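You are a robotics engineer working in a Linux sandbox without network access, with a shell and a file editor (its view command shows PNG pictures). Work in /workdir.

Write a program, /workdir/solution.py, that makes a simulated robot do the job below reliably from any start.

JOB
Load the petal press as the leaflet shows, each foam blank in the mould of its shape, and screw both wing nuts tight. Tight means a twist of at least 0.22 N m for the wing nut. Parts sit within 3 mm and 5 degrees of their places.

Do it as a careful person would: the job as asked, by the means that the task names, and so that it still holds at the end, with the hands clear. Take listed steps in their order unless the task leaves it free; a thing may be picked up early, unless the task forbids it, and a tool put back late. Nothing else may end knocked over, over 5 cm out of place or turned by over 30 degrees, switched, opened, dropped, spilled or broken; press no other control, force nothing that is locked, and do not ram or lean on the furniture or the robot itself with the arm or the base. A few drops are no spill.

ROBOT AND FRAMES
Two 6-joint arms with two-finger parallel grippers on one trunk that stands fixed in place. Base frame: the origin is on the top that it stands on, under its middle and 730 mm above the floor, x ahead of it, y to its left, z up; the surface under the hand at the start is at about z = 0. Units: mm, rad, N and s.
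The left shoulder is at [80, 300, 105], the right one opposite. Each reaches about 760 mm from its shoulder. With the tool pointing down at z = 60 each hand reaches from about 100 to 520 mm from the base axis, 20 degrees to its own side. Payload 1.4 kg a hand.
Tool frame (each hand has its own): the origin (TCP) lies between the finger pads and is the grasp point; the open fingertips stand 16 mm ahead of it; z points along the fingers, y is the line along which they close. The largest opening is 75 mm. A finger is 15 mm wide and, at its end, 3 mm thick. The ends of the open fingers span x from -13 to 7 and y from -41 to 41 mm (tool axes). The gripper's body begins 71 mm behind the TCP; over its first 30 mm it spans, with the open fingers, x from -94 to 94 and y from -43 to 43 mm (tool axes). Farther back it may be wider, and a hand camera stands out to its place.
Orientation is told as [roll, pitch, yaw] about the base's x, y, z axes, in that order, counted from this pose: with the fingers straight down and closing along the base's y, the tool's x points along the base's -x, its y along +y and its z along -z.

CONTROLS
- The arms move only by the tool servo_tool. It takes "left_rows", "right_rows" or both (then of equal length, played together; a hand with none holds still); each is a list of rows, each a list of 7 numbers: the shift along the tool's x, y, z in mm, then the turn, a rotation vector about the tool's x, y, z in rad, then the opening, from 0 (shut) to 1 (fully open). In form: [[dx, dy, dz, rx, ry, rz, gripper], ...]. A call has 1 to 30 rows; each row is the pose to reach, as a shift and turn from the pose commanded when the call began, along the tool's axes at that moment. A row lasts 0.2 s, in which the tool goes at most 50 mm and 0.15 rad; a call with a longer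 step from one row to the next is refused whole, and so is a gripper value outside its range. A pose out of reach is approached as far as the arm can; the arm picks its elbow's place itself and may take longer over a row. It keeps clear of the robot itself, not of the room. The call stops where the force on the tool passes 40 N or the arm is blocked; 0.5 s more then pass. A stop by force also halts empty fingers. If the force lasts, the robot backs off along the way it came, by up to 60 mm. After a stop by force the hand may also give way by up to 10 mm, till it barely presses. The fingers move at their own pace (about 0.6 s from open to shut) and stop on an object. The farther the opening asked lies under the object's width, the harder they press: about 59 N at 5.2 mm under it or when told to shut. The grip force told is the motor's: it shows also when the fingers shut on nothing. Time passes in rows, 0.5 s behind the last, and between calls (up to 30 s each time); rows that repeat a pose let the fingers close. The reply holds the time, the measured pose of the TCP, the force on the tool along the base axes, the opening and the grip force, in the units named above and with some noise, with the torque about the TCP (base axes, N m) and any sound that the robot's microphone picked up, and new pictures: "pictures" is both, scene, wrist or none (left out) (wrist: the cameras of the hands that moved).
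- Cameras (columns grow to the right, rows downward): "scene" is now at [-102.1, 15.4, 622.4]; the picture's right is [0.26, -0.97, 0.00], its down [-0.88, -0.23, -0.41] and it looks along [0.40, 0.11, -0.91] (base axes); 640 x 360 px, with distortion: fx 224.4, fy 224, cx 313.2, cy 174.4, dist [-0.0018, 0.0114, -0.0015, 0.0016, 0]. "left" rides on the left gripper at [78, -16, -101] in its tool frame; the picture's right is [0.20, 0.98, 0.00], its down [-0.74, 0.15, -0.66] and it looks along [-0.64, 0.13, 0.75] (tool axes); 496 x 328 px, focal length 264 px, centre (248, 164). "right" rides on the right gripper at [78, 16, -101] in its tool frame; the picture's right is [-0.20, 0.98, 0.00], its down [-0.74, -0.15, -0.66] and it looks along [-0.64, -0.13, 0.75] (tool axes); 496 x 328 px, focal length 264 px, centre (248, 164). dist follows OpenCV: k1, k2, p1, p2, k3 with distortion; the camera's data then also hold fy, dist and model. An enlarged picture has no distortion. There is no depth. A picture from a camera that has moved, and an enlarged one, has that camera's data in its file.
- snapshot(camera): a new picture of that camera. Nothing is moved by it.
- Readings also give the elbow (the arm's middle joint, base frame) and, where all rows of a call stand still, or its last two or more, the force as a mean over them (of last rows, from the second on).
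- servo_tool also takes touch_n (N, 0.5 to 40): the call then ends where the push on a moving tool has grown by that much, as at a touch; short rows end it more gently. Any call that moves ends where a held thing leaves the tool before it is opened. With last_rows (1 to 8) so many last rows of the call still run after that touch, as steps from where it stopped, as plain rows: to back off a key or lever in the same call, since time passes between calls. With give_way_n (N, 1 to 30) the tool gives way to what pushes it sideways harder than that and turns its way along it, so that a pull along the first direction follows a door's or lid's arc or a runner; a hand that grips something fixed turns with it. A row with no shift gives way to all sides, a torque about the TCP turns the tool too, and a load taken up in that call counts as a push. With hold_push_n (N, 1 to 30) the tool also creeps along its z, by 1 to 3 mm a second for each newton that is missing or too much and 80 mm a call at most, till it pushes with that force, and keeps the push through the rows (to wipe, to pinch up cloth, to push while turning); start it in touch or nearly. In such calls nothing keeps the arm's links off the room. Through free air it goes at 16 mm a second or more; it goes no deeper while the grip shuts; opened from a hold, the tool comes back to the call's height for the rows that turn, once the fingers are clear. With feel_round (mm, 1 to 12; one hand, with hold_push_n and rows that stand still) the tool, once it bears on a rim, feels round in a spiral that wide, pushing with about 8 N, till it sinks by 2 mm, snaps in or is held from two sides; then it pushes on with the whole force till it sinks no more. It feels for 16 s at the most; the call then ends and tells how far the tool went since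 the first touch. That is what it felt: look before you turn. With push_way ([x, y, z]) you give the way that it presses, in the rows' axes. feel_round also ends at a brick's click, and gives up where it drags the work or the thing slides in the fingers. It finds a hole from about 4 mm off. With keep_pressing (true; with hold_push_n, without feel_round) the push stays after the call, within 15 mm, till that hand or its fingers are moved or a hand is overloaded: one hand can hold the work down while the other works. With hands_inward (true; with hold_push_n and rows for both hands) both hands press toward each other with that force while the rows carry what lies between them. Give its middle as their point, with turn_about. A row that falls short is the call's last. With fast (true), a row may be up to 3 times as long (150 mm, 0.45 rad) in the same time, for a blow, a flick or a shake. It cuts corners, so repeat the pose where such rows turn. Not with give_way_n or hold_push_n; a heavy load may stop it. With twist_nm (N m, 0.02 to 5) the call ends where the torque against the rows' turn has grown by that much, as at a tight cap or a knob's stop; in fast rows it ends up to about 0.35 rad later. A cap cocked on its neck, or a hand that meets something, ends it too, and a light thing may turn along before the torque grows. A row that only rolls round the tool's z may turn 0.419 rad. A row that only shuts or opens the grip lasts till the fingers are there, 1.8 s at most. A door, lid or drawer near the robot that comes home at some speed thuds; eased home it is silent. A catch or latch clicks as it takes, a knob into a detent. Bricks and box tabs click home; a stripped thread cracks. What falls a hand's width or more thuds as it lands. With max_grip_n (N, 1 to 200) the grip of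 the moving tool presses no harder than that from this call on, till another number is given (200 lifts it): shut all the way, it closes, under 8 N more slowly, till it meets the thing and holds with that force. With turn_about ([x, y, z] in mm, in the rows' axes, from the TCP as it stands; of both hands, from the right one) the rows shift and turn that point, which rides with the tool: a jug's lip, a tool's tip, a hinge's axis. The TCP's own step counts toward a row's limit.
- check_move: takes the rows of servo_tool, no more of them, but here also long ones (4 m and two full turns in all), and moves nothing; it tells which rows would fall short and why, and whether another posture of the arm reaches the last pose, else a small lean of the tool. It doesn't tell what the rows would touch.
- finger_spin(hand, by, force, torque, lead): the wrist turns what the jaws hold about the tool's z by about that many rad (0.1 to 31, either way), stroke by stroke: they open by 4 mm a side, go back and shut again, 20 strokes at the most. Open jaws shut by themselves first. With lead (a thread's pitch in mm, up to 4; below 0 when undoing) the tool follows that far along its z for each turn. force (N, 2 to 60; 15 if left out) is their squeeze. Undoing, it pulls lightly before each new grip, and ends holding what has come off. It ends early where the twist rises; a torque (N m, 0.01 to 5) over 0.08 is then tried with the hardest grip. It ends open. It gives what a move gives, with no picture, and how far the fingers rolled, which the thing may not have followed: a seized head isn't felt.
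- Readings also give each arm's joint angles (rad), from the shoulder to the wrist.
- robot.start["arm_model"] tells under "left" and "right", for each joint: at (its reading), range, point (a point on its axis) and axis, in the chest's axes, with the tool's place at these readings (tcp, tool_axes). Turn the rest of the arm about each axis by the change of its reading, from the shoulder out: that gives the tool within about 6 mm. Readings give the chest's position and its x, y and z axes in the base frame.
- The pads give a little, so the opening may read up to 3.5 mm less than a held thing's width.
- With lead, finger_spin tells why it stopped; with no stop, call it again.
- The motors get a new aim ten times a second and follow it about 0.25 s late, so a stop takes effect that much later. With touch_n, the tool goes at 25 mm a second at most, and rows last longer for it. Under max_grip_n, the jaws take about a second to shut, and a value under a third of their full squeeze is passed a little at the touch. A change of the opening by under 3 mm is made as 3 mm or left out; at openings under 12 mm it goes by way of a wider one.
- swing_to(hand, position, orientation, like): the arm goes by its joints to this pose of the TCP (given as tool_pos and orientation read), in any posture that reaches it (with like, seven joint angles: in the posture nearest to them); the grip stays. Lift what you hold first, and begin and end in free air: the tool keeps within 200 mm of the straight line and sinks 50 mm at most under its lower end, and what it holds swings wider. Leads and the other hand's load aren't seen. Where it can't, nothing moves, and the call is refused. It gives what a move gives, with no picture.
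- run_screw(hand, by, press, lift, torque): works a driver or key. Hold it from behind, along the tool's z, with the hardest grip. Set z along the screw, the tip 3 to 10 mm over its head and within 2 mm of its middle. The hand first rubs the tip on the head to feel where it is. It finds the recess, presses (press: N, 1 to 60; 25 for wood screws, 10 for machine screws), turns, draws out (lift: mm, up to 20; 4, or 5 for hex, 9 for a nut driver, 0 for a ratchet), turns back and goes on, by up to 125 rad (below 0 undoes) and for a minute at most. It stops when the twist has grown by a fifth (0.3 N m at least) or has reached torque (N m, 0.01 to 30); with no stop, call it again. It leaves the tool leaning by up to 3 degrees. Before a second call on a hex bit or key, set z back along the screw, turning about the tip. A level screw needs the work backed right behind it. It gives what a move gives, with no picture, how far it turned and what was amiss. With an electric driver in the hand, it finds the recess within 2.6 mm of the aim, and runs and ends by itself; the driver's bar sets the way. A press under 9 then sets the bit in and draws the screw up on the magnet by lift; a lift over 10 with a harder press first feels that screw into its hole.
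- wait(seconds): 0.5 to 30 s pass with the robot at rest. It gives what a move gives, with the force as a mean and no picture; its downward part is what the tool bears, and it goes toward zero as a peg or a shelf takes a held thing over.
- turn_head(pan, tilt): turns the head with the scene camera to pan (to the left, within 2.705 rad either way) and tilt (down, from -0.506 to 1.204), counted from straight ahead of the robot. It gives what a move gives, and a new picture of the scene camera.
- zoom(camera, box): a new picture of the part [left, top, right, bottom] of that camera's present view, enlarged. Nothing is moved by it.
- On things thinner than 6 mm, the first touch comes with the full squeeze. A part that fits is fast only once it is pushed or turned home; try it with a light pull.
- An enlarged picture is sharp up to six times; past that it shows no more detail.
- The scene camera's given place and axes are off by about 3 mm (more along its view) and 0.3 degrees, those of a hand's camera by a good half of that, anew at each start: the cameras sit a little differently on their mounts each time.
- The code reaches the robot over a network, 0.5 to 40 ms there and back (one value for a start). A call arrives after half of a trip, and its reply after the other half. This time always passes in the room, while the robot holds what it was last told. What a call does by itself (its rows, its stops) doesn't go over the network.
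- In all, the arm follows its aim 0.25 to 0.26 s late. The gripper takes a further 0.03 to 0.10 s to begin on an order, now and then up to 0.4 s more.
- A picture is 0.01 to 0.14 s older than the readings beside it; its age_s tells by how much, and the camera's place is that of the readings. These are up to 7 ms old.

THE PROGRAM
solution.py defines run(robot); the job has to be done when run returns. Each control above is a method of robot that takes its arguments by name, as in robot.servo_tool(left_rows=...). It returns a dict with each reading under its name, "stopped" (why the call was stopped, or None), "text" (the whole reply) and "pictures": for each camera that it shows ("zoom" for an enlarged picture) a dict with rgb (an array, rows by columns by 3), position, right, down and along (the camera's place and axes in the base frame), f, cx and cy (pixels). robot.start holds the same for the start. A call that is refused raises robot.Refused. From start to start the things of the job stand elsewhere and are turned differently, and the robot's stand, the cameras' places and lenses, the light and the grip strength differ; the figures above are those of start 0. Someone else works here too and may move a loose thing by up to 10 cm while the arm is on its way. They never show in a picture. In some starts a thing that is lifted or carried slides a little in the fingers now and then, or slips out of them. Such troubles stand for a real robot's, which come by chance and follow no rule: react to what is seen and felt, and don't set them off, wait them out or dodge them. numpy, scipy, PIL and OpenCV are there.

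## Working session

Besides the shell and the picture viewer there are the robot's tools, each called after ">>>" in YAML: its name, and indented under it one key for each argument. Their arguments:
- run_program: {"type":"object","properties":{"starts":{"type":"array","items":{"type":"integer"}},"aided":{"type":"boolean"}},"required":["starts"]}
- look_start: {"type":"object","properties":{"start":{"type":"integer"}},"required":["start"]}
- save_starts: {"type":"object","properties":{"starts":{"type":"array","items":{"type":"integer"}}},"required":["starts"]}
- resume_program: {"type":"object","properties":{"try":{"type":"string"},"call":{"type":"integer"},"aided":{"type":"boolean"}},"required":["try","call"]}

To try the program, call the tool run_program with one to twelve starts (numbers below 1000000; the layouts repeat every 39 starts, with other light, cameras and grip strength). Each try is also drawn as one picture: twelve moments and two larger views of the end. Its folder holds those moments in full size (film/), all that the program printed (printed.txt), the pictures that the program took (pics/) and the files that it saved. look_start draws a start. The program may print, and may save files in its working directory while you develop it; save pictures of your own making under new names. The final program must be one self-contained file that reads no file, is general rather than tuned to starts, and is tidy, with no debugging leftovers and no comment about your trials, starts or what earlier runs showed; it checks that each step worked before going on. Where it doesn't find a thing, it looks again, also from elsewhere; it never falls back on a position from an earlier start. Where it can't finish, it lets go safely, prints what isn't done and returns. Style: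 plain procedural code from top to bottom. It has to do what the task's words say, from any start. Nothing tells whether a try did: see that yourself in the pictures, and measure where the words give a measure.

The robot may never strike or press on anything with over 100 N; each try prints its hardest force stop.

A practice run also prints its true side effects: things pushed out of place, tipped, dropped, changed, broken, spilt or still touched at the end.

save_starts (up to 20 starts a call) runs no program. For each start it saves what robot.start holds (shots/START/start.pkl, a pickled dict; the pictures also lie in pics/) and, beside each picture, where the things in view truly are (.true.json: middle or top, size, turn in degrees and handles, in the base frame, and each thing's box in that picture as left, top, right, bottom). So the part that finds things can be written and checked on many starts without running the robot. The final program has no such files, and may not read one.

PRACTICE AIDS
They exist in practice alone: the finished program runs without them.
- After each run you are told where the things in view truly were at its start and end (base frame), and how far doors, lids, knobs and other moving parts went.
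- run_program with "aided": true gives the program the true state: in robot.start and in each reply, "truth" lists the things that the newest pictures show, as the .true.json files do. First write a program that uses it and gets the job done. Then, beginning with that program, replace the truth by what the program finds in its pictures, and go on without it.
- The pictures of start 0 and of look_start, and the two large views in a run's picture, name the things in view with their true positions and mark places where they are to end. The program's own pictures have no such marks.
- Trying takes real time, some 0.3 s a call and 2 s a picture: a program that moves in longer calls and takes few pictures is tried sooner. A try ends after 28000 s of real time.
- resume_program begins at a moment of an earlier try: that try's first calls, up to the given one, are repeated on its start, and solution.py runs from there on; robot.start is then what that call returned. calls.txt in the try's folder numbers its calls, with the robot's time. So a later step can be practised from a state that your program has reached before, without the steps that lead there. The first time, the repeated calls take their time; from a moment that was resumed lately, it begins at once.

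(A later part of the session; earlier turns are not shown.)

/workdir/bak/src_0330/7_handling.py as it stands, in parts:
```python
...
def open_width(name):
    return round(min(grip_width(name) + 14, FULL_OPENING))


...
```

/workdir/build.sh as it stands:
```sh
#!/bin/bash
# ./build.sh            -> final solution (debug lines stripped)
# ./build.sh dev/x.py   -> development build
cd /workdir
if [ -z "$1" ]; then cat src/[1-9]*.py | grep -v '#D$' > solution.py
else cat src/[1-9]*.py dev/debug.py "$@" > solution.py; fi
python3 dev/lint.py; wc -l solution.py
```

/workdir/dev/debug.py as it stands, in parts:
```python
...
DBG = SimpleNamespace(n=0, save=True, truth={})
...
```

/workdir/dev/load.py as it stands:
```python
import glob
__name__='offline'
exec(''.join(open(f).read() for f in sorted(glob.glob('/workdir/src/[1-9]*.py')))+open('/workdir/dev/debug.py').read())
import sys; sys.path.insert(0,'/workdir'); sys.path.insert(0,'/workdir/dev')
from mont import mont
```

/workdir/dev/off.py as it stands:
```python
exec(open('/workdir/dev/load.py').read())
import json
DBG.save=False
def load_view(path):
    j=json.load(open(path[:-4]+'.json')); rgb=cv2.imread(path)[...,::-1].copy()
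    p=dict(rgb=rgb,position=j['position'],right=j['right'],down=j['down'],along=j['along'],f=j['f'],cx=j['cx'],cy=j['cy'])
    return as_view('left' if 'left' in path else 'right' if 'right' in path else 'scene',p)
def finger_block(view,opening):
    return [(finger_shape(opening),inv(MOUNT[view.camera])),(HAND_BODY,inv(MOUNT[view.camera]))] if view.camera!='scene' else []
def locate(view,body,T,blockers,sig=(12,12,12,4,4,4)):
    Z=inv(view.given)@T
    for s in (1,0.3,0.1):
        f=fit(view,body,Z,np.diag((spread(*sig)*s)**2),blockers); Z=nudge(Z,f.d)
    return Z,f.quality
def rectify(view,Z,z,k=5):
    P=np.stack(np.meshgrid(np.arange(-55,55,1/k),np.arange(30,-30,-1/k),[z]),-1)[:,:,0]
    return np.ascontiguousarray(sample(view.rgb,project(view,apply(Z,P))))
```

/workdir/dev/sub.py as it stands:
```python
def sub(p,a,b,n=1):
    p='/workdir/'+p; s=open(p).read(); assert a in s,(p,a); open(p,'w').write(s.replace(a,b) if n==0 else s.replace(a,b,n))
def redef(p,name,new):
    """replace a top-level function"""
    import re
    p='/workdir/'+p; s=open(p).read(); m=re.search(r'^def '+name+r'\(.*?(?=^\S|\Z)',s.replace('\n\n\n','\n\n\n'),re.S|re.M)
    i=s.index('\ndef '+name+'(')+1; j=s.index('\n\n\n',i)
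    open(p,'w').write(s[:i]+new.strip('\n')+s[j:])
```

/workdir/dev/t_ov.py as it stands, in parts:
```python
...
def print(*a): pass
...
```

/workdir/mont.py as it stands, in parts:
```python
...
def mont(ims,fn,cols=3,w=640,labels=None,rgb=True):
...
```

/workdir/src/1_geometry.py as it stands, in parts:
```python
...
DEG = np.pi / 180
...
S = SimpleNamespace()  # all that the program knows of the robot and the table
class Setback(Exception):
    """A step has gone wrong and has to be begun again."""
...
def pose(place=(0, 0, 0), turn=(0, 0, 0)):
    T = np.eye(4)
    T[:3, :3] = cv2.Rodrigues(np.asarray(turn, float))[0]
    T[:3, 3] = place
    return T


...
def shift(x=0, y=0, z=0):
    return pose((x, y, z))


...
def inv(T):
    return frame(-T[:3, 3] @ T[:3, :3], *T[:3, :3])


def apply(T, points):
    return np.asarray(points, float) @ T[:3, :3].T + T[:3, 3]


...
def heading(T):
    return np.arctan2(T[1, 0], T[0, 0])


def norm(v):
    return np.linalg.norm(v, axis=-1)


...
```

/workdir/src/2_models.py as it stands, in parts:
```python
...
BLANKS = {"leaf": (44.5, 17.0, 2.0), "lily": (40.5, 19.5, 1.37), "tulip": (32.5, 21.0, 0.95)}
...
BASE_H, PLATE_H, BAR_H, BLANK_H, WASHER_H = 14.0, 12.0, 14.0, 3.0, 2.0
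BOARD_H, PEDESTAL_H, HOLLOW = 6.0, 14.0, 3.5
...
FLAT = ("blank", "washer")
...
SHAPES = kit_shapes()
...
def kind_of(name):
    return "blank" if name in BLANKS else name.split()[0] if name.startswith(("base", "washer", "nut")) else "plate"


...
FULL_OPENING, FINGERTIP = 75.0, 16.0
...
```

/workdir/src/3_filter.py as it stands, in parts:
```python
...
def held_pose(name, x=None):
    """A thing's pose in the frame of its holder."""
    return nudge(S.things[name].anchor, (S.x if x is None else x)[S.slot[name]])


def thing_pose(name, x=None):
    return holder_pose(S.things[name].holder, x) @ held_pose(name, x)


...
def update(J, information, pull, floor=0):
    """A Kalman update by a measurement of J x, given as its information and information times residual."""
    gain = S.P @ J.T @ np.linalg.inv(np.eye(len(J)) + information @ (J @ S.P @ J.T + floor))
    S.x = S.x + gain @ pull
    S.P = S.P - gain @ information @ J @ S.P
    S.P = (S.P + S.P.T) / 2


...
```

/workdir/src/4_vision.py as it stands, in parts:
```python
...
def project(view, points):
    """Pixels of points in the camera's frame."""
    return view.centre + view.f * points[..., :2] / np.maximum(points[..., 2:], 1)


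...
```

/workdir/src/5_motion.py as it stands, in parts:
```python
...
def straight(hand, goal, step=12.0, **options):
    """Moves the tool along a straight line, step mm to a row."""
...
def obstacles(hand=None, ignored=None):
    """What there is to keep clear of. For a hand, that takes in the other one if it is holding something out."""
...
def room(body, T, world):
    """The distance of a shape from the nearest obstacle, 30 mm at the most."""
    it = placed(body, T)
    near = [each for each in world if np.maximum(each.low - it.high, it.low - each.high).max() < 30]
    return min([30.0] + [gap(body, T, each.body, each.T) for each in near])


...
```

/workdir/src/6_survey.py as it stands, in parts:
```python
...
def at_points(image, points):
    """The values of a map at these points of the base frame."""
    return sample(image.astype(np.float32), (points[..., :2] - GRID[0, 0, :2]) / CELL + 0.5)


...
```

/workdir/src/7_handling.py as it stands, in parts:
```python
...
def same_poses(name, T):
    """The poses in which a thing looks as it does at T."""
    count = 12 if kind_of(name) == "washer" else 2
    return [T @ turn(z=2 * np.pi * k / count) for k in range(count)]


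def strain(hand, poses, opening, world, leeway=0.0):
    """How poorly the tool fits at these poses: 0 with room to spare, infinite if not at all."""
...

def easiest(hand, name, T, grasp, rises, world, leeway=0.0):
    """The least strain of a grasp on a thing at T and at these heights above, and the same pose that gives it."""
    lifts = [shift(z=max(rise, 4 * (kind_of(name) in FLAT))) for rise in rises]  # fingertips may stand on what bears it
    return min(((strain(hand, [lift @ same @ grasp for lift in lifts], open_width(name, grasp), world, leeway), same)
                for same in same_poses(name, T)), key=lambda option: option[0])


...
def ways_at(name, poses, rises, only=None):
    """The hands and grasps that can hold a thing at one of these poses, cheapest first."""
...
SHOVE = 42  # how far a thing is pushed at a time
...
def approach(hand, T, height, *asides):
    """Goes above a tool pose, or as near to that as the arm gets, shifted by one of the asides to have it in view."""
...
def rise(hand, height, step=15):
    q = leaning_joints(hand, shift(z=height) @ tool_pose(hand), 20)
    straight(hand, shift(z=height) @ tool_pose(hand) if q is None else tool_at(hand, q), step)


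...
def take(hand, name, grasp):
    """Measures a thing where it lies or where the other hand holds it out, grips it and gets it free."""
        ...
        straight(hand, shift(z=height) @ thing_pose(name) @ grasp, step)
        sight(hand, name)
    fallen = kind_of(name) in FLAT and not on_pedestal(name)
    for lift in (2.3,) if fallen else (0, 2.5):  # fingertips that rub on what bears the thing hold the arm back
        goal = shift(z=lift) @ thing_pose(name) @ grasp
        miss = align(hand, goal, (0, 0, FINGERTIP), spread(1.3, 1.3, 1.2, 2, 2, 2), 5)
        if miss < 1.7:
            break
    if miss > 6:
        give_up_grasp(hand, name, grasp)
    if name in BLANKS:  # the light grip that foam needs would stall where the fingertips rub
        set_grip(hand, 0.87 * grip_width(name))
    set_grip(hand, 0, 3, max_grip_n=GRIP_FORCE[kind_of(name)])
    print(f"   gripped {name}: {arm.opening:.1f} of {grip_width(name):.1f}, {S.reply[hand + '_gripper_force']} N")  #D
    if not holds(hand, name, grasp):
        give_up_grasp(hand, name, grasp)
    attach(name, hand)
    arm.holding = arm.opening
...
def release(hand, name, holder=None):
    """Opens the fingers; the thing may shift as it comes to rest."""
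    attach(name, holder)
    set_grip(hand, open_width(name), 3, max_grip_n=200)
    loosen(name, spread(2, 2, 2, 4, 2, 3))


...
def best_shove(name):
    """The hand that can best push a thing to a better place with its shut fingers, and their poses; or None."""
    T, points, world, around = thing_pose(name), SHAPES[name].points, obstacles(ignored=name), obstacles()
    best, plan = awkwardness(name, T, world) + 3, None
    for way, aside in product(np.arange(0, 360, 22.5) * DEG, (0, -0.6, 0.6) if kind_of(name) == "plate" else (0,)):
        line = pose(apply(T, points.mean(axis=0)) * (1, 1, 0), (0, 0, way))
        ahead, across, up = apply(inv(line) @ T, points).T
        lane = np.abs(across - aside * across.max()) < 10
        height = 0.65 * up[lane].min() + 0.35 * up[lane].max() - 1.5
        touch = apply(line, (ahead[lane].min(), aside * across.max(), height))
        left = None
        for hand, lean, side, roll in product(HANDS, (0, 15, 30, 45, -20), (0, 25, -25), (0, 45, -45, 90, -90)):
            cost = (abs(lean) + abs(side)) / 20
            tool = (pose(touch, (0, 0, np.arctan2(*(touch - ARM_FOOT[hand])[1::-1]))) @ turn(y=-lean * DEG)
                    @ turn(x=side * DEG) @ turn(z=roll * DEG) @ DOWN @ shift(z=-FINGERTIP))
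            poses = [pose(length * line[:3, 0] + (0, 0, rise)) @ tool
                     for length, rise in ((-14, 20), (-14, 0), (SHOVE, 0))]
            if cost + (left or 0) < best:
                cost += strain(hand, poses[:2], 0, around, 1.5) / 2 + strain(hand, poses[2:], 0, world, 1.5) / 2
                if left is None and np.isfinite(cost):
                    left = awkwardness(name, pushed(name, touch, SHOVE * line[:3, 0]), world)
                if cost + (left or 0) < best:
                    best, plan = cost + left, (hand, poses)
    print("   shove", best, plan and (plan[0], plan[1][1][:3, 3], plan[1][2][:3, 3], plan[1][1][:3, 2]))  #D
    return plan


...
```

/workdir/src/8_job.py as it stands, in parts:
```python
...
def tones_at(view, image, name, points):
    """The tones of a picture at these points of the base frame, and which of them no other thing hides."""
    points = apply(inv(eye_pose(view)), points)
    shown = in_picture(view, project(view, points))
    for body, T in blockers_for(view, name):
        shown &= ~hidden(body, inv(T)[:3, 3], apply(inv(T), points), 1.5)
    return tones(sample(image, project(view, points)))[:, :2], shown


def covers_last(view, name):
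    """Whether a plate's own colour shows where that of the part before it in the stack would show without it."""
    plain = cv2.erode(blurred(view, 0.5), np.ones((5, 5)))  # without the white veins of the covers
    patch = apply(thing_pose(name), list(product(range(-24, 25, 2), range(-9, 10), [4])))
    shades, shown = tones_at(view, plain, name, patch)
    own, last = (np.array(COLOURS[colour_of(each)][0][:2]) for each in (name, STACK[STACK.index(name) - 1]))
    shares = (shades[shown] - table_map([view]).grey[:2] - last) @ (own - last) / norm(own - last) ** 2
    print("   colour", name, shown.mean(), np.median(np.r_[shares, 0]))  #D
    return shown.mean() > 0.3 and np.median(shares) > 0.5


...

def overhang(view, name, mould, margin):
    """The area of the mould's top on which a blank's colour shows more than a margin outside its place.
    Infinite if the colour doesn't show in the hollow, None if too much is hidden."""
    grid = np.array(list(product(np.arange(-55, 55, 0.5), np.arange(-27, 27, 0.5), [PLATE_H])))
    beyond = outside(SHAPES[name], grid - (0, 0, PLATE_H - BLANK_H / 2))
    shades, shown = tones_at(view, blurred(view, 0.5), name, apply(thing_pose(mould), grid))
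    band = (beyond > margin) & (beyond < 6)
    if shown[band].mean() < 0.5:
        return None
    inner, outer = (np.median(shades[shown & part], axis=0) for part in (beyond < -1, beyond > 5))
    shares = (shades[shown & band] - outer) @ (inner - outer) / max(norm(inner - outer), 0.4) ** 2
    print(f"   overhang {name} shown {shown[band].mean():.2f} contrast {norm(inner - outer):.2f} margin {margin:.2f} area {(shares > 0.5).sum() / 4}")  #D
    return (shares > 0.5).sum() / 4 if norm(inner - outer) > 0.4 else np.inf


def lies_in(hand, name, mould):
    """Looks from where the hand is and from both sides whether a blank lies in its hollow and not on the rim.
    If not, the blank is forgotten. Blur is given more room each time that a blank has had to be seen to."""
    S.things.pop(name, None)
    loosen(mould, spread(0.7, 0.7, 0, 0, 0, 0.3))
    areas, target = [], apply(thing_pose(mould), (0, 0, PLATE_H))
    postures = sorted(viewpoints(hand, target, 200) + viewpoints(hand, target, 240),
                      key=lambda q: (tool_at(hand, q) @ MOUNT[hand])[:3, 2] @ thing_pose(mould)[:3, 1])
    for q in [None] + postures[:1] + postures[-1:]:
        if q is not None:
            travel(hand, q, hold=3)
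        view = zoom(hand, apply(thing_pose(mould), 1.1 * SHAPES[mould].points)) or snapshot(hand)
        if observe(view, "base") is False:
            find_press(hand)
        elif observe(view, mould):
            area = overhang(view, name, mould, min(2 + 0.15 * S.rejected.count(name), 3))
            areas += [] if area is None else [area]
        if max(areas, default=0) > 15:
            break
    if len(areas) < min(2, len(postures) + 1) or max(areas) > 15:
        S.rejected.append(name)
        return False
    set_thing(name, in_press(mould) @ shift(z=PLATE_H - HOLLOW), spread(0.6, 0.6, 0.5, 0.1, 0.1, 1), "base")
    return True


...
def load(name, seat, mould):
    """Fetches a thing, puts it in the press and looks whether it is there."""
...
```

```bash
cd /workdir && sed -n 150,257p src/6_survey.py; python3 - <<'P'
import pickle,numpy as np
for d,b,n,q,sh,shown,beyond in pickle.load(open('/tmp/ov.pkl','rb')):
    if b!='tulip': continue
    sh=sh.astype(float)
    inner,outer=(np.median(sh[shown&p],axis=0) for p in (beyond<-1,beyond>5))
    print(d,np.round(inner-outer,2))
P
```

```text
    return best[1]


def resting_pose(view, name, T):
    """Where a thing lies that the map shows at T: the line of sight is followed down to what bears it."""
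    eye = eye_pose(view)[:3, 3]
    line = eye + (T[:3, 3] - eye) * np.linspace(0.3, 1.2, 500)[:, None]
    borne = line[:, 2] < RESTING[kind_of(name)][0] + 4
    for other in (each for each, thing in S.things.items() if each == "base" or thing.holder == "base"):
        borne |= outside(shape(SHAPES[other].solids[:1]), apply(inv(thing_pose(other)) @ shift(z=-4), line)) < 0
    return pose(line[borne.argmax()] - (0, 0, 4), (0, 0, heading(T)))


def is_known(camera, name, T):
    """Whether the line of sight to this pose of a thing goes through the middle of another one of its kind."""
    def middle(each, B):
        return apply(inv(eye_pose(S.lenses[camera])) @ B, SHAPES[each].corners.mean(axis=0))

    line = middle(name, T) / norm(middle(name, T))
    others = [each for each in S.things if each != name and kind_of(each) == kind_of(name) != "blank"]
    return any(norm(np.cross(line, middle(each, thing_pose(each)))) < 15 for each in others)


def recognise(chart, camera, name, least=0.45):
    """Tries the map's candidates for a thing in a close picture each, until its model fits."""
    kind = kind_of(name)
    for T, score in candidates(chart, name, least):
        view = None if is_known(camera, name, T) else zoom(camera, apply(T, 1.4 * SHAPES[name].points * (1, 1, 0.8)))
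        if view is None or name.endswith(("mould", "cover")) and has_veins(view, T) != name.endswith("cover"):
            continue
        T = nut_pose(view, chart, resting_pose(view, name, T)) if kind == "nut" else resting_pose(view, name, T)
        set_thing(name, T, RESTING[kind][1])
        spotted = (inv(eye_pose(view)) @ T)[:3, 3]
        insist(lambda x: (inv(eye_pose(view, x)) @ thing_pose(name, x))[:3, 3] - spotted, (3, 3, 40), name, camera)
        if observe(view, name, np.clip(1.15 - score, 0.45, 0.65)) and not is_known(camera, name, thing_pose(name)):
            return True
        del S.things[name]
    return False


def head_map():
    """The map as the head camera sees it, from nine enlarged pictures."""
    size = S.lenses["scene"].size
    boxes = [[int(v) for v in np.r_[size * corner, size * corner + 0.36 * size]]
             for corner in product((0, 0.32, 0.64), repeat=2)]
    return table_map([as_view("scene", S.robot.zoom(camera="scene", box=part)["pictures"]["zoom"]) for part in boxes])


def head_maps():
    """Maps by the head, with the arms in different places; each with its camera."""
    for hand in HANDS:
        park(hand)
    yield head_map(), "scene"
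    for hand, side in zip(HANDS, (1, -1)):
        travel(hand, SWUNG_IN * (-side, 1, 1, 1, 1, 1))
        yield head_map(), "scene"


def hand_maps():
    """Maps by the hands, each of one part of the table and with its camera."""
    for (x, y), (hand, side) in product(((200, 430), (400, 150), (430, 480), (160, 70)), zip(HANDS, (1, -1))):
        for q in viewpoints(hand, np.array([x, y * side, 0.0]), 330)[:1]:
            travel(hand, q, hold=3)
            yield table_map([snapshot(hand)]), hand


def find(*names, hands_first=False):
    """Finds these things anew, looking from more and more places, and then at fainter patches.
    False if one stays missing."""
    for name in names:
        S.things.pop(name, None)
    sources = (hand_maps, head_maps) if hands_first else (head_maps, hand_maps)
    for least, maps in product((0.45, 0.25), sources) if names else ():
        for chart, camera in maps():
            for name in names:
                if name not in S.things:
                    recognise(chart, camera, name, least)
            if all(name in S.things for name in names):
                return True
    return not names


def note_leaflet(chart):
    """Takes from a map where the leaflet leans: the arms keep clear of it, and its drawings aren't taken for things."""
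    slope = norm(np.stack(np.gradient(chart.shades[..., 2]), axis=-1))
    printed = np.float32(np.minimum(slope / 0.06, 1) * (norm(chart.shades[..., :2]) < 0.25) * chart.seen)
    strip = cv2.blur(printed, (20, 210))
    score = (np.roll(strip, -10, axis=1) - np.roll(strip, 10, axis=1)) * (np.abs(GRID[..., 0] - 535) < 75)
    foot = GRID[np.unravel_index(score.argmax(), score.shape)] * (1, 1, 0)
    S.fixtures.append((LEAFLET, pose(foot)))
    print("   leaflet", foot)  #D
    beside = outside(LEAFLET, (GRID - foot).reshape(-1, 3)).reshape(score.shape) > 15
    S.table = beside & (np.abs(GRID[..., 0] - 280) < 320)


def note_ground(chart):
    """Takes from a map where the table (0) and the boards (their height) are bare, and what lies on pedestals."""
    wood, table = (likeness(chart.rgb, chart.grey, colour) > 0.25 for colour in ("wood", "table"))
    S.ground = np.where(chart.seen & (wood | table), wood * BOARD_H, np.nan)
    for name in S.things:
        near = outside(SHAPES[name], apply(inv(thing_pose(name)), GRID.reshape(-1, 3))) < 6
        S.ground[near.reshape(S.ground.shape)] = np.nan
        if kind_of(name) in FLAT:
            insist(lambda x: thing_pose(name, x)[2, [0, 1, 3]] - (0, 0, PEDESTAL_H), (DEG, DEG, 0.5), name)
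            outline = 0.6 * SHAPES[name].solids[0].corners[:, :2]
            S.pedestals[name] = (shape([prism(outline, -PEDESTAL_H, 0, 6)]), thing_pose(name))
```

```bash
cd /workdir && cat > /tmp/e.py <<'P'
exec(open('dev/sub.py').read())
p='src/8_job.py'
sub(p,"project(view, points)))[:, :2], shown","project(view, points))), shown")
sub(p,"shares = (shades[shown] - table_map","shares = (shades[shown, :2] - table_map")
sub(p,'''    shares = (shades[shown & band] - outer) @ (inner - outer) / max(norm(inner - outer), 0.4) ** 2
    print(f"   overhang {name} shown {shown[band].mean():.2f} contrast {norm(inner - outer):.2f} margin {margin:.2f} area {(shares > 0.5).sum() / 4}")  #D
    return (shares > 0.5).sum() / 4 if norm(inner - outer) > 0.4 else np.inf
''','''    contrast = inner - outer
    shares = (shades[shown & band] - outer) * contrast
    like = shares[:, :2].sum(axis=1) > 0.5 * norm(contrast[:2]) ** 2
    like &= shares[:, 2] > 0.25 * contrast[2] ** 2  # a shadow has the hue of the white blank, but not its brightness
    print(f"   overhang {name} shown {shown[band].mean():.2f} contrast {norm(contrast[:2]):.2f} {contrast[2]:.2f} margin {margin:.2f} area {like.sum() / 4}")  #D
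    return like.sum() / 4 if norm(contrast[:2]) > 0.4 else np.inf
''')
sub(p,'''    areas, target = [], apply(thing_pose(mould), (0, 0, PLATE_H))
''','''    areas, target = [], apply(thing_pose(mould), (0, 0, PLATE_H))
    margin, limit = min(2 + 0.15 * S.rejected.count(name), 3), max(15, 6 * S.rejected.count(name))
''')
sub(p,"overhang(view, name, mould, min(2 + 0.15 * S.rejected.count(name), 3))","overhang(view, name, mould, margin)")
sub(p,"if max(areas, default=0) > 15:","if max(areas, default=0) > limit:")
sub(p,"or max(areas) > 15:","or max(areas) > limit:")
p='src/7_handling.py'
sub(p,'''def easiest(hand, name, T, grasp, rises, world, leeway=0.0):
    """The least strain of a grasp on a thing at T and at these heights above, and the same pose that gives it."""
    lifts = [shift(z=max(rise, 4 * (kind_of(name) in FLAT))) for rise in rises]  # fingertips may stand on what bears it
    return min(((strain(hand, [lift @ same @ grasp for lift in lifts], open_width(name, grasp), world, leeway), same)
                for same in same_poses(name, T)), key=lambda option: option[0])
''','''def perches(name, T, grasp):
    """Whether a fingertip would come down on a board beside a flat thing that lies lower."""
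    if kind_of(name) not in FLAT or T[2, 3] > BOARD_H / 2:
        return False
    tips = [(x, y * (open_width(name) / 2 + 3), FINGERTIP) for x, y in product((-6, 7), (-1, 1))]
    return (at_points(S.ground, apply(T @ grasp, tips)[None]) > BOARD_H / 2).any()


def easiest(hand, name, T, grasp, rises, world, leeway=0.0):
    """The least strain of a grasp on a thing at T and at these heights above, and the same pose that gives it."""
    lifts = [shift(z=max(rise, 4 * (kind_of(name) in FLAT))) for rise in rises]  # fingertips may stand on what bears it
    return min(((strain(hand, [lift @ same @ grasp for lift in lifts], open_width(name, grasp), world, leeway)
                 + 28 * perches(name, same, grasp), same) for same in same_poses(name, T)), key=lambda pair: pair[0])
''')
P
python3 /tmp/e.py; grep -n "def apply" -A6 src/1_geometry.py; grep -h -A12 '"parts board"' shots/6/*scene*.true.json shots/6/pics/*scene*.true.json 2>/dev/null | tr -d ' \n' | head -c 600; echo; a=$(grep -n "STEP lily" runs/065_start162/log.txt | cut -d: -f1); b=$(grep -n "STEP orange cover" runs/065_start162/log.txt | cut -d: -f1); sed -n "$a,${b}p" runs/065_start162/log.txt | grep -E "TRUTH lily|shove|plan|setback|gripped" | cut -c1-200 | sed -n 4,60p
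```

```text
62:def apply(T, points):
63-    return np.asarray(points, float) @ T[:3, :3].T + T[:3, 3]
64-
65-
66-def nudge(T, d):
67-    """T after a shift and turn d along its own axes."""
68-    return T @ pose(d[:3], d[3:])
{"time_s":0.0,"things":[{"name":"pressbase","centre":[317.0,214.0,59.0],"size":[200.0,100.0,118.0],"yaw":173.0,"tilt":0,"foot_top_z":[0.0,118.0],"box":[287,113,343,179]},{"name":"petalmould","centre":[359.0,550.0,12.0],"size":[170.0,56.0,12.0],"yaw":-99.0,"tilt":0,"foot_top_z":[6.0,18.0],"box":[217,97,236,117]},{"name":"leafblank","centre":[375.0,385.0,16.0],"size":[89.0,34.0,3.0],"yaw":-90.0,"tilt":0,"foot_top_z":[14.0,17.0],"box":[269,116,291,125]},{"name":"mouldcover","centre":[506.0,-212.0,12.0],"size":[170.0,56.0,12.0],"yaw":-96.0,"tilt":0,"foot_top_z":[6.0,18.0],"box":[428,135,486,170]},
   plan lily: 8 ways from 2.9, direct 2.1, relay inf
   TRUTH lily blank (393.0, 275.0, 2.0) -3.0 0
! setback: the lily isn't in its place
   plan lily: 8 ways from 2.8, direct inf, relay inf
   shove 52.68808983924544 ('left', array([435.3 , 259.21,  21.13]), array([383.56, 280.64,  21.13]), array([-0.05, -0.42, -0.91]))
   plan lily: 8 ways from 2.8, direct inf, relay inf
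   shove 10.845190246318952 ('left', array([407.9 , 270.96,  22.13]), array([356.17, 292.39,  22.13]), array([ 0., -0., -1.]))
   TRUTH lily blank (369.0, 292.0, 2.0) 4.0 0
   plan lily: 8 ways from 2.8, direct 2.9, relay inf
   TRUTH lily blank (350.0, 310.0, 2.0) 10.0 0
   gripped lily: 0.0 of 39.0, 22.8 N
! setback: the fingers have missed the lily
   plan lily: 8 ways from 2.8, direct 6.1, relay inf
   TRUTH lily blank (350.0, 301.0, 2.0) 7.0 0
   gripped lily: 0.0 of 39.0, 43.0 N
! setback: the fingers have missed the lily
   plan lily: 8 ways from 2.9, direct 8.2, relay inf
   TRUTH lily blank (352.0, 292.0, 2.0) 6.0 0
   gripped lily: 0.0 of 39.0, 41.1 N
! setback: the fingers have missed the lily
   TRUTH lily blank (353.0, 282.0, 2.0) 7.0 0
   plan lily: 8 ways from 3.0, direct inf, relay inf
   shove 22.676243326737207 ('left', array([397.36, 270.96,  16.78]), array([345.62, 292.39,  16.78]), array([-0.04, -0.42, -0.91]))
   plan lily: 8 ways from 3.0, direct inf, relay inf
   shove 14.084279235754494 ('left', array([356.83, 278.41,  21.55]), array([305.09, 299.84,  21.55]), array([-0.03, -0.42, -0.91]))
   TRUTH lily blank (322.0, 290.0, 2.0) 18.0 0
   plan lily: 8 ways from 3.0, direct inf, relay inf
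   shove 13.547614788884246 ('left', array([318.32, 283.07,  21.73]), array([266.59, 304.5 ,  21.73]), array([-0.03, -0.42, -0.91]))
   TRUTH lily blank (283.0, 295.0, 2.0) 19.0 0
   plan lily: 8 ways from 3.0, direct inf, relay inf
   shove 12.604309435948329 ('left', array([269.38, 284.62,  21.6 ]), array([217.65, 306.05,  21.6 ]), array([ 0.26, -0.01, -0.97]))
   TRUTH lily blank (241.0, 301.0, 2.0) 29.0 0
   plan lily: 8 ways from 3.0, direct inf, relay 7.4
   TRUTH lily blank (197.0, 311.0, 2.0) 16.0 0
   gripped lily: 0.0 of 39.0, 42.7 N
! setback: the fingers have missed the lily
   plan lily: 8 ways from 3.0, direct inf, relay 8.5
   TRUTH lily blank (199.0, 293.0, 2.0) 20.0 0
! setback: the lily needs another grasp
   plan lily: 8 ways from 3.0, direct inf, relay inf
   shove 22.997994801167792 ('left', array([181.03, 253.44,  18.3 ]), array([202.46, 305.17,  18.3 ]), array([ 0.,  0., -1.]))
   plan lily: 8 ways from 3.0, direct inf, relay 6.6
   TRUTH lily blank (209.0, 325.0, 2.0) 14.0 0
   gripped lily: 0.0 of 39.0, 34.7 N
! setback: the fingers have missed the lily
   plan lily: 8 ways from 3.1, direct inf, relay 9.2
   TRUTH lily blank (208.0, 309.0, 2.0) 1.0 0
! setback: the fingers have missed the lily
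   plan lily: 8 ways from 3.3, direct inf, relay 22.9
   gripped lily: 0.0 of 39.0, 0.1 N
! setback: the fingers have missed the lily
   plan lily: 8 ways from 3.4, direct inf, relay inf
   shove 24.383682647169312 ('left', array([158.7 , 310.74,  15.54]), array([214.7 , 310.74,  15.54]), array([-0.34, -0.03, -0.94]))
   TRUTH lily blank (207.0, 302.0, 2.0) 4.0 0
   plan lily: 8 ways from 3.4, direct inf, relay inf
   shove 15.088990726592343 ('left', array([181.12, 276.76,  20.57]), array([232.85, 298.19,  20.57]), array([ 0.,  0., -1.]))
   TRUTH lily blank (235.0, 298.0, 2.0) 23.0 0
```

```bash
cd /workdir && python3 - <<'P'
import json,glob
for f in glob.glob('shots/6/**/*.true.json',recursive=True):
    for t in json.load(open(f))['things']:
        if 'board' in t['name']: print(f,t)
P
a=$(grep -n "STEP lily" runs/065_start162/log.txt | cut -d: -f1); sed -n "$a,\$p" runs/065_start162/log.txt | grep -A22 "TRUTH lily blank (350.0, 301" | cut -c1-170 | head -30
```

```text
shots/6/pics/000_scene.true.json {'name': 'parts board', 'centre': [375.0, 485.0, 7.0], 'size': [310.0, 320.0, 14.0], 'yaw': -90.0, 'tilt': 0, 'foot_top_z': [0.0, 14.0], 'box': [210, 89, 312, 162]}
shots/6/pics/000_right.true.json {'name': 'parts board', 'centre': [375.0, 485.0, 7.0], 'size': [310.0, 320.0, 14.0], 'yaw': -90.0, 'tilt': 0, 'foot_top_z': [0.0, 14.0]}
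shots/6/pics/000_left.true.json {'name': 'parts board', 'centre': [375.0, 485.0, 7.0], 'size': [310.0, 320.0, 14.0], 'yaw': -90.0, 'tilt': 0, 'foot_top_z': [0.0, 14.0], 'box': [253, 0, 496, 243]}
   TRUTH lily blank (350.0, 301.0, 2.0) 7.0 0
   TRUTH petal mould (204.0, 585.0, 11.0) -147.0 4
   TRUTH tulip blank (272.0, 379.0, 16.0) -90.0 0
   TRUTH parts board (376.0, 480.0, 7.0) -90.0 0
   fit#142 left lily: q=0.94 n=84 chi=3.2 d=[ 0.96  8.66 -0.93 -0.15 -0.41 -2.88]
   fit#143 left lily: q=0.85 n=84 chi=0.7 d=[-0.38  0.38 -0.49 -0.13  0.28 -0.06]
   fit#144 left lily: q=0.87 n=84 chi=0.3 d=[-0.14  0.07 -0.52 -0.29  0.07 -0.08]
     try [-1.66  0.29  6.8  -0.4   0.8   0.23] [-0.    1.45 -0.   -0.92 -0.09 -0.  ] [ 0.05  0.15 -0.07  0.03 -0.12 -0.01]
     try [-1.6   0.12  6.38 -0.45  0.9   0.23] [-0.    1.36 -0.   -0.88 -0.   -0.  ] [ 0.11  0.44 -0.41  0.38  0.08  0.04]
     try [-1.3   0.22  5.93 -0.43  1.26  0.19] [-0.    1.25 -0.   -0.78 -0.   -0.  ] [ 0.1   0.39 -0.4   0.41 -0.03 -0.02]
     try [-1.27  0.14  5.81 -0.46  1.65  0.2 ] [-0.    1.21 -0.   -0.77 -0.   -0.  ] [-0.11  0.47 -0.5   0.49  0.08  0.  ]
     try [-1.16  0.28  5.7  -0.44  2.11  0.21] [-0.    1.18  0.   -0.75 -0.14  0.27] [ 0.04  0.43 -0.42  0.49 -0.22  0.09]
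   align 4 [-1.45  0.05  5.49 -0.53  2.6   0.12]
   gripped lily: 0.0 of 39.0, 43.0 N
! setback: the fingers have missed the lily
Trying again: the fingers have missed the lily
   plan lily: 8 ways from 2.9, direct 8.2, relay inf
   way left [  0.  -0. -13.   0.   0.   0.]
   travel left legs=1 checks=1 margin=-0 least 21 ends 20 25
   TRUTH petal mould (316.0, 214.0, 20.0) 173.0 0
   TRUTH lily blank (352.0, 292.0, 2.0) 6.0 0
   TRUTH petal mould (203.0, 577.0, 11.0) -149.0 3
   TRUTH tulip blank (275.0, 370.0, 16.0) -89.0 0
```

```bash
cd /workdir && grep "TRUTH parts board" runs/065_start162/log.txt | cut -c1-60 | tail -8; cat > /tmp/g.py <<'P'
exec(open('/workdir/dev/off.py').read())
ims=[]
for s in (162,156,165):
    st=pickle.load(open(f'runs/065_start{s}/lily.pkl','rb'))[0]; vars(S).update(st)
    g=S.ground
    im=np.where(np.isnan(g),0,np.where(g>3,255,110)).astype(np.uint8)
    ims.append(cv2.cvtColor(np.ascontiguousarray(im.T[::-1,::-1]),cv2.COLOR_GRAY2RGB))
    if s==162:
        for x in (230,260,300,350,430,470): print(x,[ (y,float(at_points(g,np.array([[[x,y,0.]]]))[0,0])) for y in range(316,340,4)])
mont(ims,'pics/a.png',cols=2,w=700)
P
python3 /tmp/g.py
```

```text
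   TRUTH parts board (378.0, 471.0, 7.0) -89.0 0
   TRUTH parts board (379.0, 467.0, 7.0) -89.0 0
   TRUTH parts board (378.0, 468.0, 7.0) -89.0 0
   TRUTH parts board (376.0, 471.0, 7.0) -90.0 0
   TRUTH parts board (372.0, 477.0, 7.0) -91.0 0
   TRUTH parts board (370.0, 480.0, 7.0) -92.0 0
   TRUTH parts board (375.0, 492.0, 7.0) -93.0 0
   TRUTH parts board (375.0, 489.0, 7.0) -92.0 0
230 [(316, 0.0), (320, nan), (324, nan), (328, 6.0), (332, 6.0), (336, 6.0)]
260 [(316, 0.0), (320, nan), (324, nan), (328, 6.0), (332, 6.0), (336, 6.0)]
300 [(316, 0.0), (320, nan), (324, nan), (328, 6.0), (332, 6.0), (336, 6.0)]
350 [(316, 0.0), (320, nan), (324, 6.0), (328, 6.0), (332, 6.0), (336, 6.0)]
430 [(316, 0.0), (320, nan), (324, 6.0), (328, 6.0), (332, 6.0), (336, 6.0)]
470 [(316, 0.0), (320, nan), (324, 6.0), (328, 6.0), (332, 6.0), (336, 6.0)]
```

View /workdir/pics/a.png

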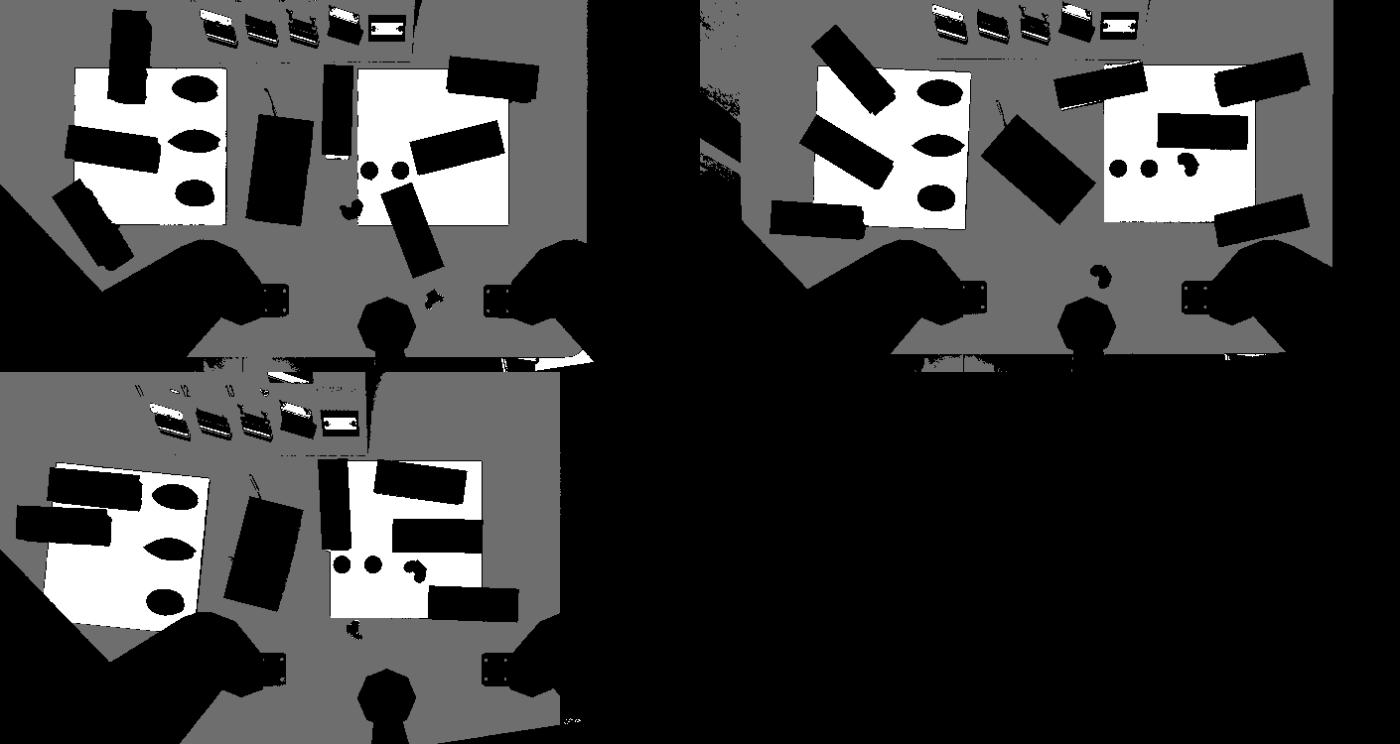

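```bash
cd /workdir && python3 - <<'P'
import glob,re
R=[]
for f in sorted(glob.glob('runs/0[4-6][0-9]_*/log.txt')):
    last=None
    for l in open(f):
        m=re.search(r"align \d+ \[(.*)\]",l)
        if m: last=[float(x) for x in m.group(1).split()]
        m=re.search(r"gripped (leaf|lily|tulip|washer \d): ([\d.]+) of",l)
        if m and last and last[2]>2.2: R.append((last[2],float(m.group(2))>15,m.group(1)[:4]))
R.sort()
print([(z,n) for z,ok,n in R if ok]); print([z for z,ok,n in R if not ok])
P
```

```text
[(2.39, 'lily')]
[2.22, 2.23, 2.26, 2.26, 2.27, 2.31, 2.38, 2.42, 2.6, 2.61, 2.61, 2.63, 2.64, 2.65, 2.68, 2.72, 2.83, 2.89, 2.89, 2.89, 2.92, 2.96, 2.99, 3.04, 3.05, 3.06, 3.08, 3.09, 3.13, 4.41, 4.43, 5.23, 5.49, 5.86]
```

```bash
cd /workdir && cat > /tmp/e.py <<'P'
exec(open('dev/sub.py').read())
p='src/7_handling.py'
redef(p,'perches','''def perches(T, tips):
    """Whether fingertips at these points would come down on a board beside a thing that has got to the bare table."""
    under, *beside = at_points(S.ground, np.vstack([T[:3, 3], tips])[None])[0]
    return T[2, 3] < PEDESTAL_H - 4 and any(height > under + BOARD_H / 2 for height in beside)
''')
redef(p,'easiest','''def easiest(hand, name, T, grasp, rises, world, leeway=0.0):
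    """The least strain of a grasp on a thing at T and at these heights above, and the same pose that gives it."""
    flat, opening, options = kind_of(name) in FLAT, open_width(name, grasp), []
    lifts = [shift(z=max(rise, 4 * flat)) for rise in rises]  # fingertips may stand on what bears it
    tips = apply(grasp, list(product((-6, 7), (-opening / 2 - 2, opening / 2 + 2), [FINGERTIP])))
    for same in same_poses(name, T):
        effort = strain(hand, [lift @ same @ grasp for lift in lifts], opening, world, leeway)
        options.append((effort + 28 * (flat and perches(T, apply(same, tips))), same))
    return min(options, key=lambda option: option[0])
''')
sub(p,"    if miss > 6:\n","    if miss > (3.6 if fallen else 6):\n")
sub(p,'''        left = None
        for hand, lean, side, roll in''','''        if perches(T, touch + np.outer((-14, 0, SHOVE), line[:3, 0])):
            continue
        left = None
        for hand, lean, side, roll in''')
P
python3 /tmp/e.py; cat > dev/x_edge.py <<'P'


real_do_step = do_step
PLACES = {"lily": (0, 0)}


def do_step(name, seat, mould):
    if name in BLANKS and name not in DBG.truth:
        DBG.truth[name] = 1
        rng = np.random.default_rng(int(S.reply["time_s"] * 10))
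        here = thing_pose(name)
        way = ways_at(name, [here], (0, 20))[0]
        take(way.hand, name, way.grasp)
        best = None
        for k in range(3000):
            T = pose((rng.uniform(200, 430), here[1, 3] - rng.uniform(40, 130), 9), (0, 0, heading(here) + rng.normal(0, 0.4) + np.pi * rng.integers(2)))
            g = at_points(S.ground, apply(T, SHAPES[name].points * 1.1)[None])
            g2 = at_points(S.ground, apply(T, SHAPES[name].points * (1, 1.9, 1))[None])
            if np.nanmax(np.r_[g[0], 0]) < 1 and np.isnan(g).mean() < 0.3 and np.nanmax(np.r_[g2[0], 0]) > 5 and room(SHAPES[name], T, obstacles(ignored=name)) > 8:
                if np.isfinite(strain(way.hand, [T @ inv(held_pose(name))], open_width(name), obstacles(ignored=name))):
                    best = T
                    break
        print("! dropping", name, None if best is None else (best[:3, 3], heading(best) / DEG))
        if best is not None:
            approach(way.hand, best @ inv(held_pose(name)), 35)
            straight(way.hand, shift(z=2) @ best @ inv(held_pose(name)), 10)
            release(way.hand, name)
            rise(way.hand, 45)
            del S.things[name]
            raise Setback("dropped for the test")
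    return real_do_step(name, seat, mould)


real_steps = steps


def steps():
    return list(real_steps())[:5]
P
./build.sh dev/r0.py dev/x_edge.py
```

```text
2318 solution.py
```

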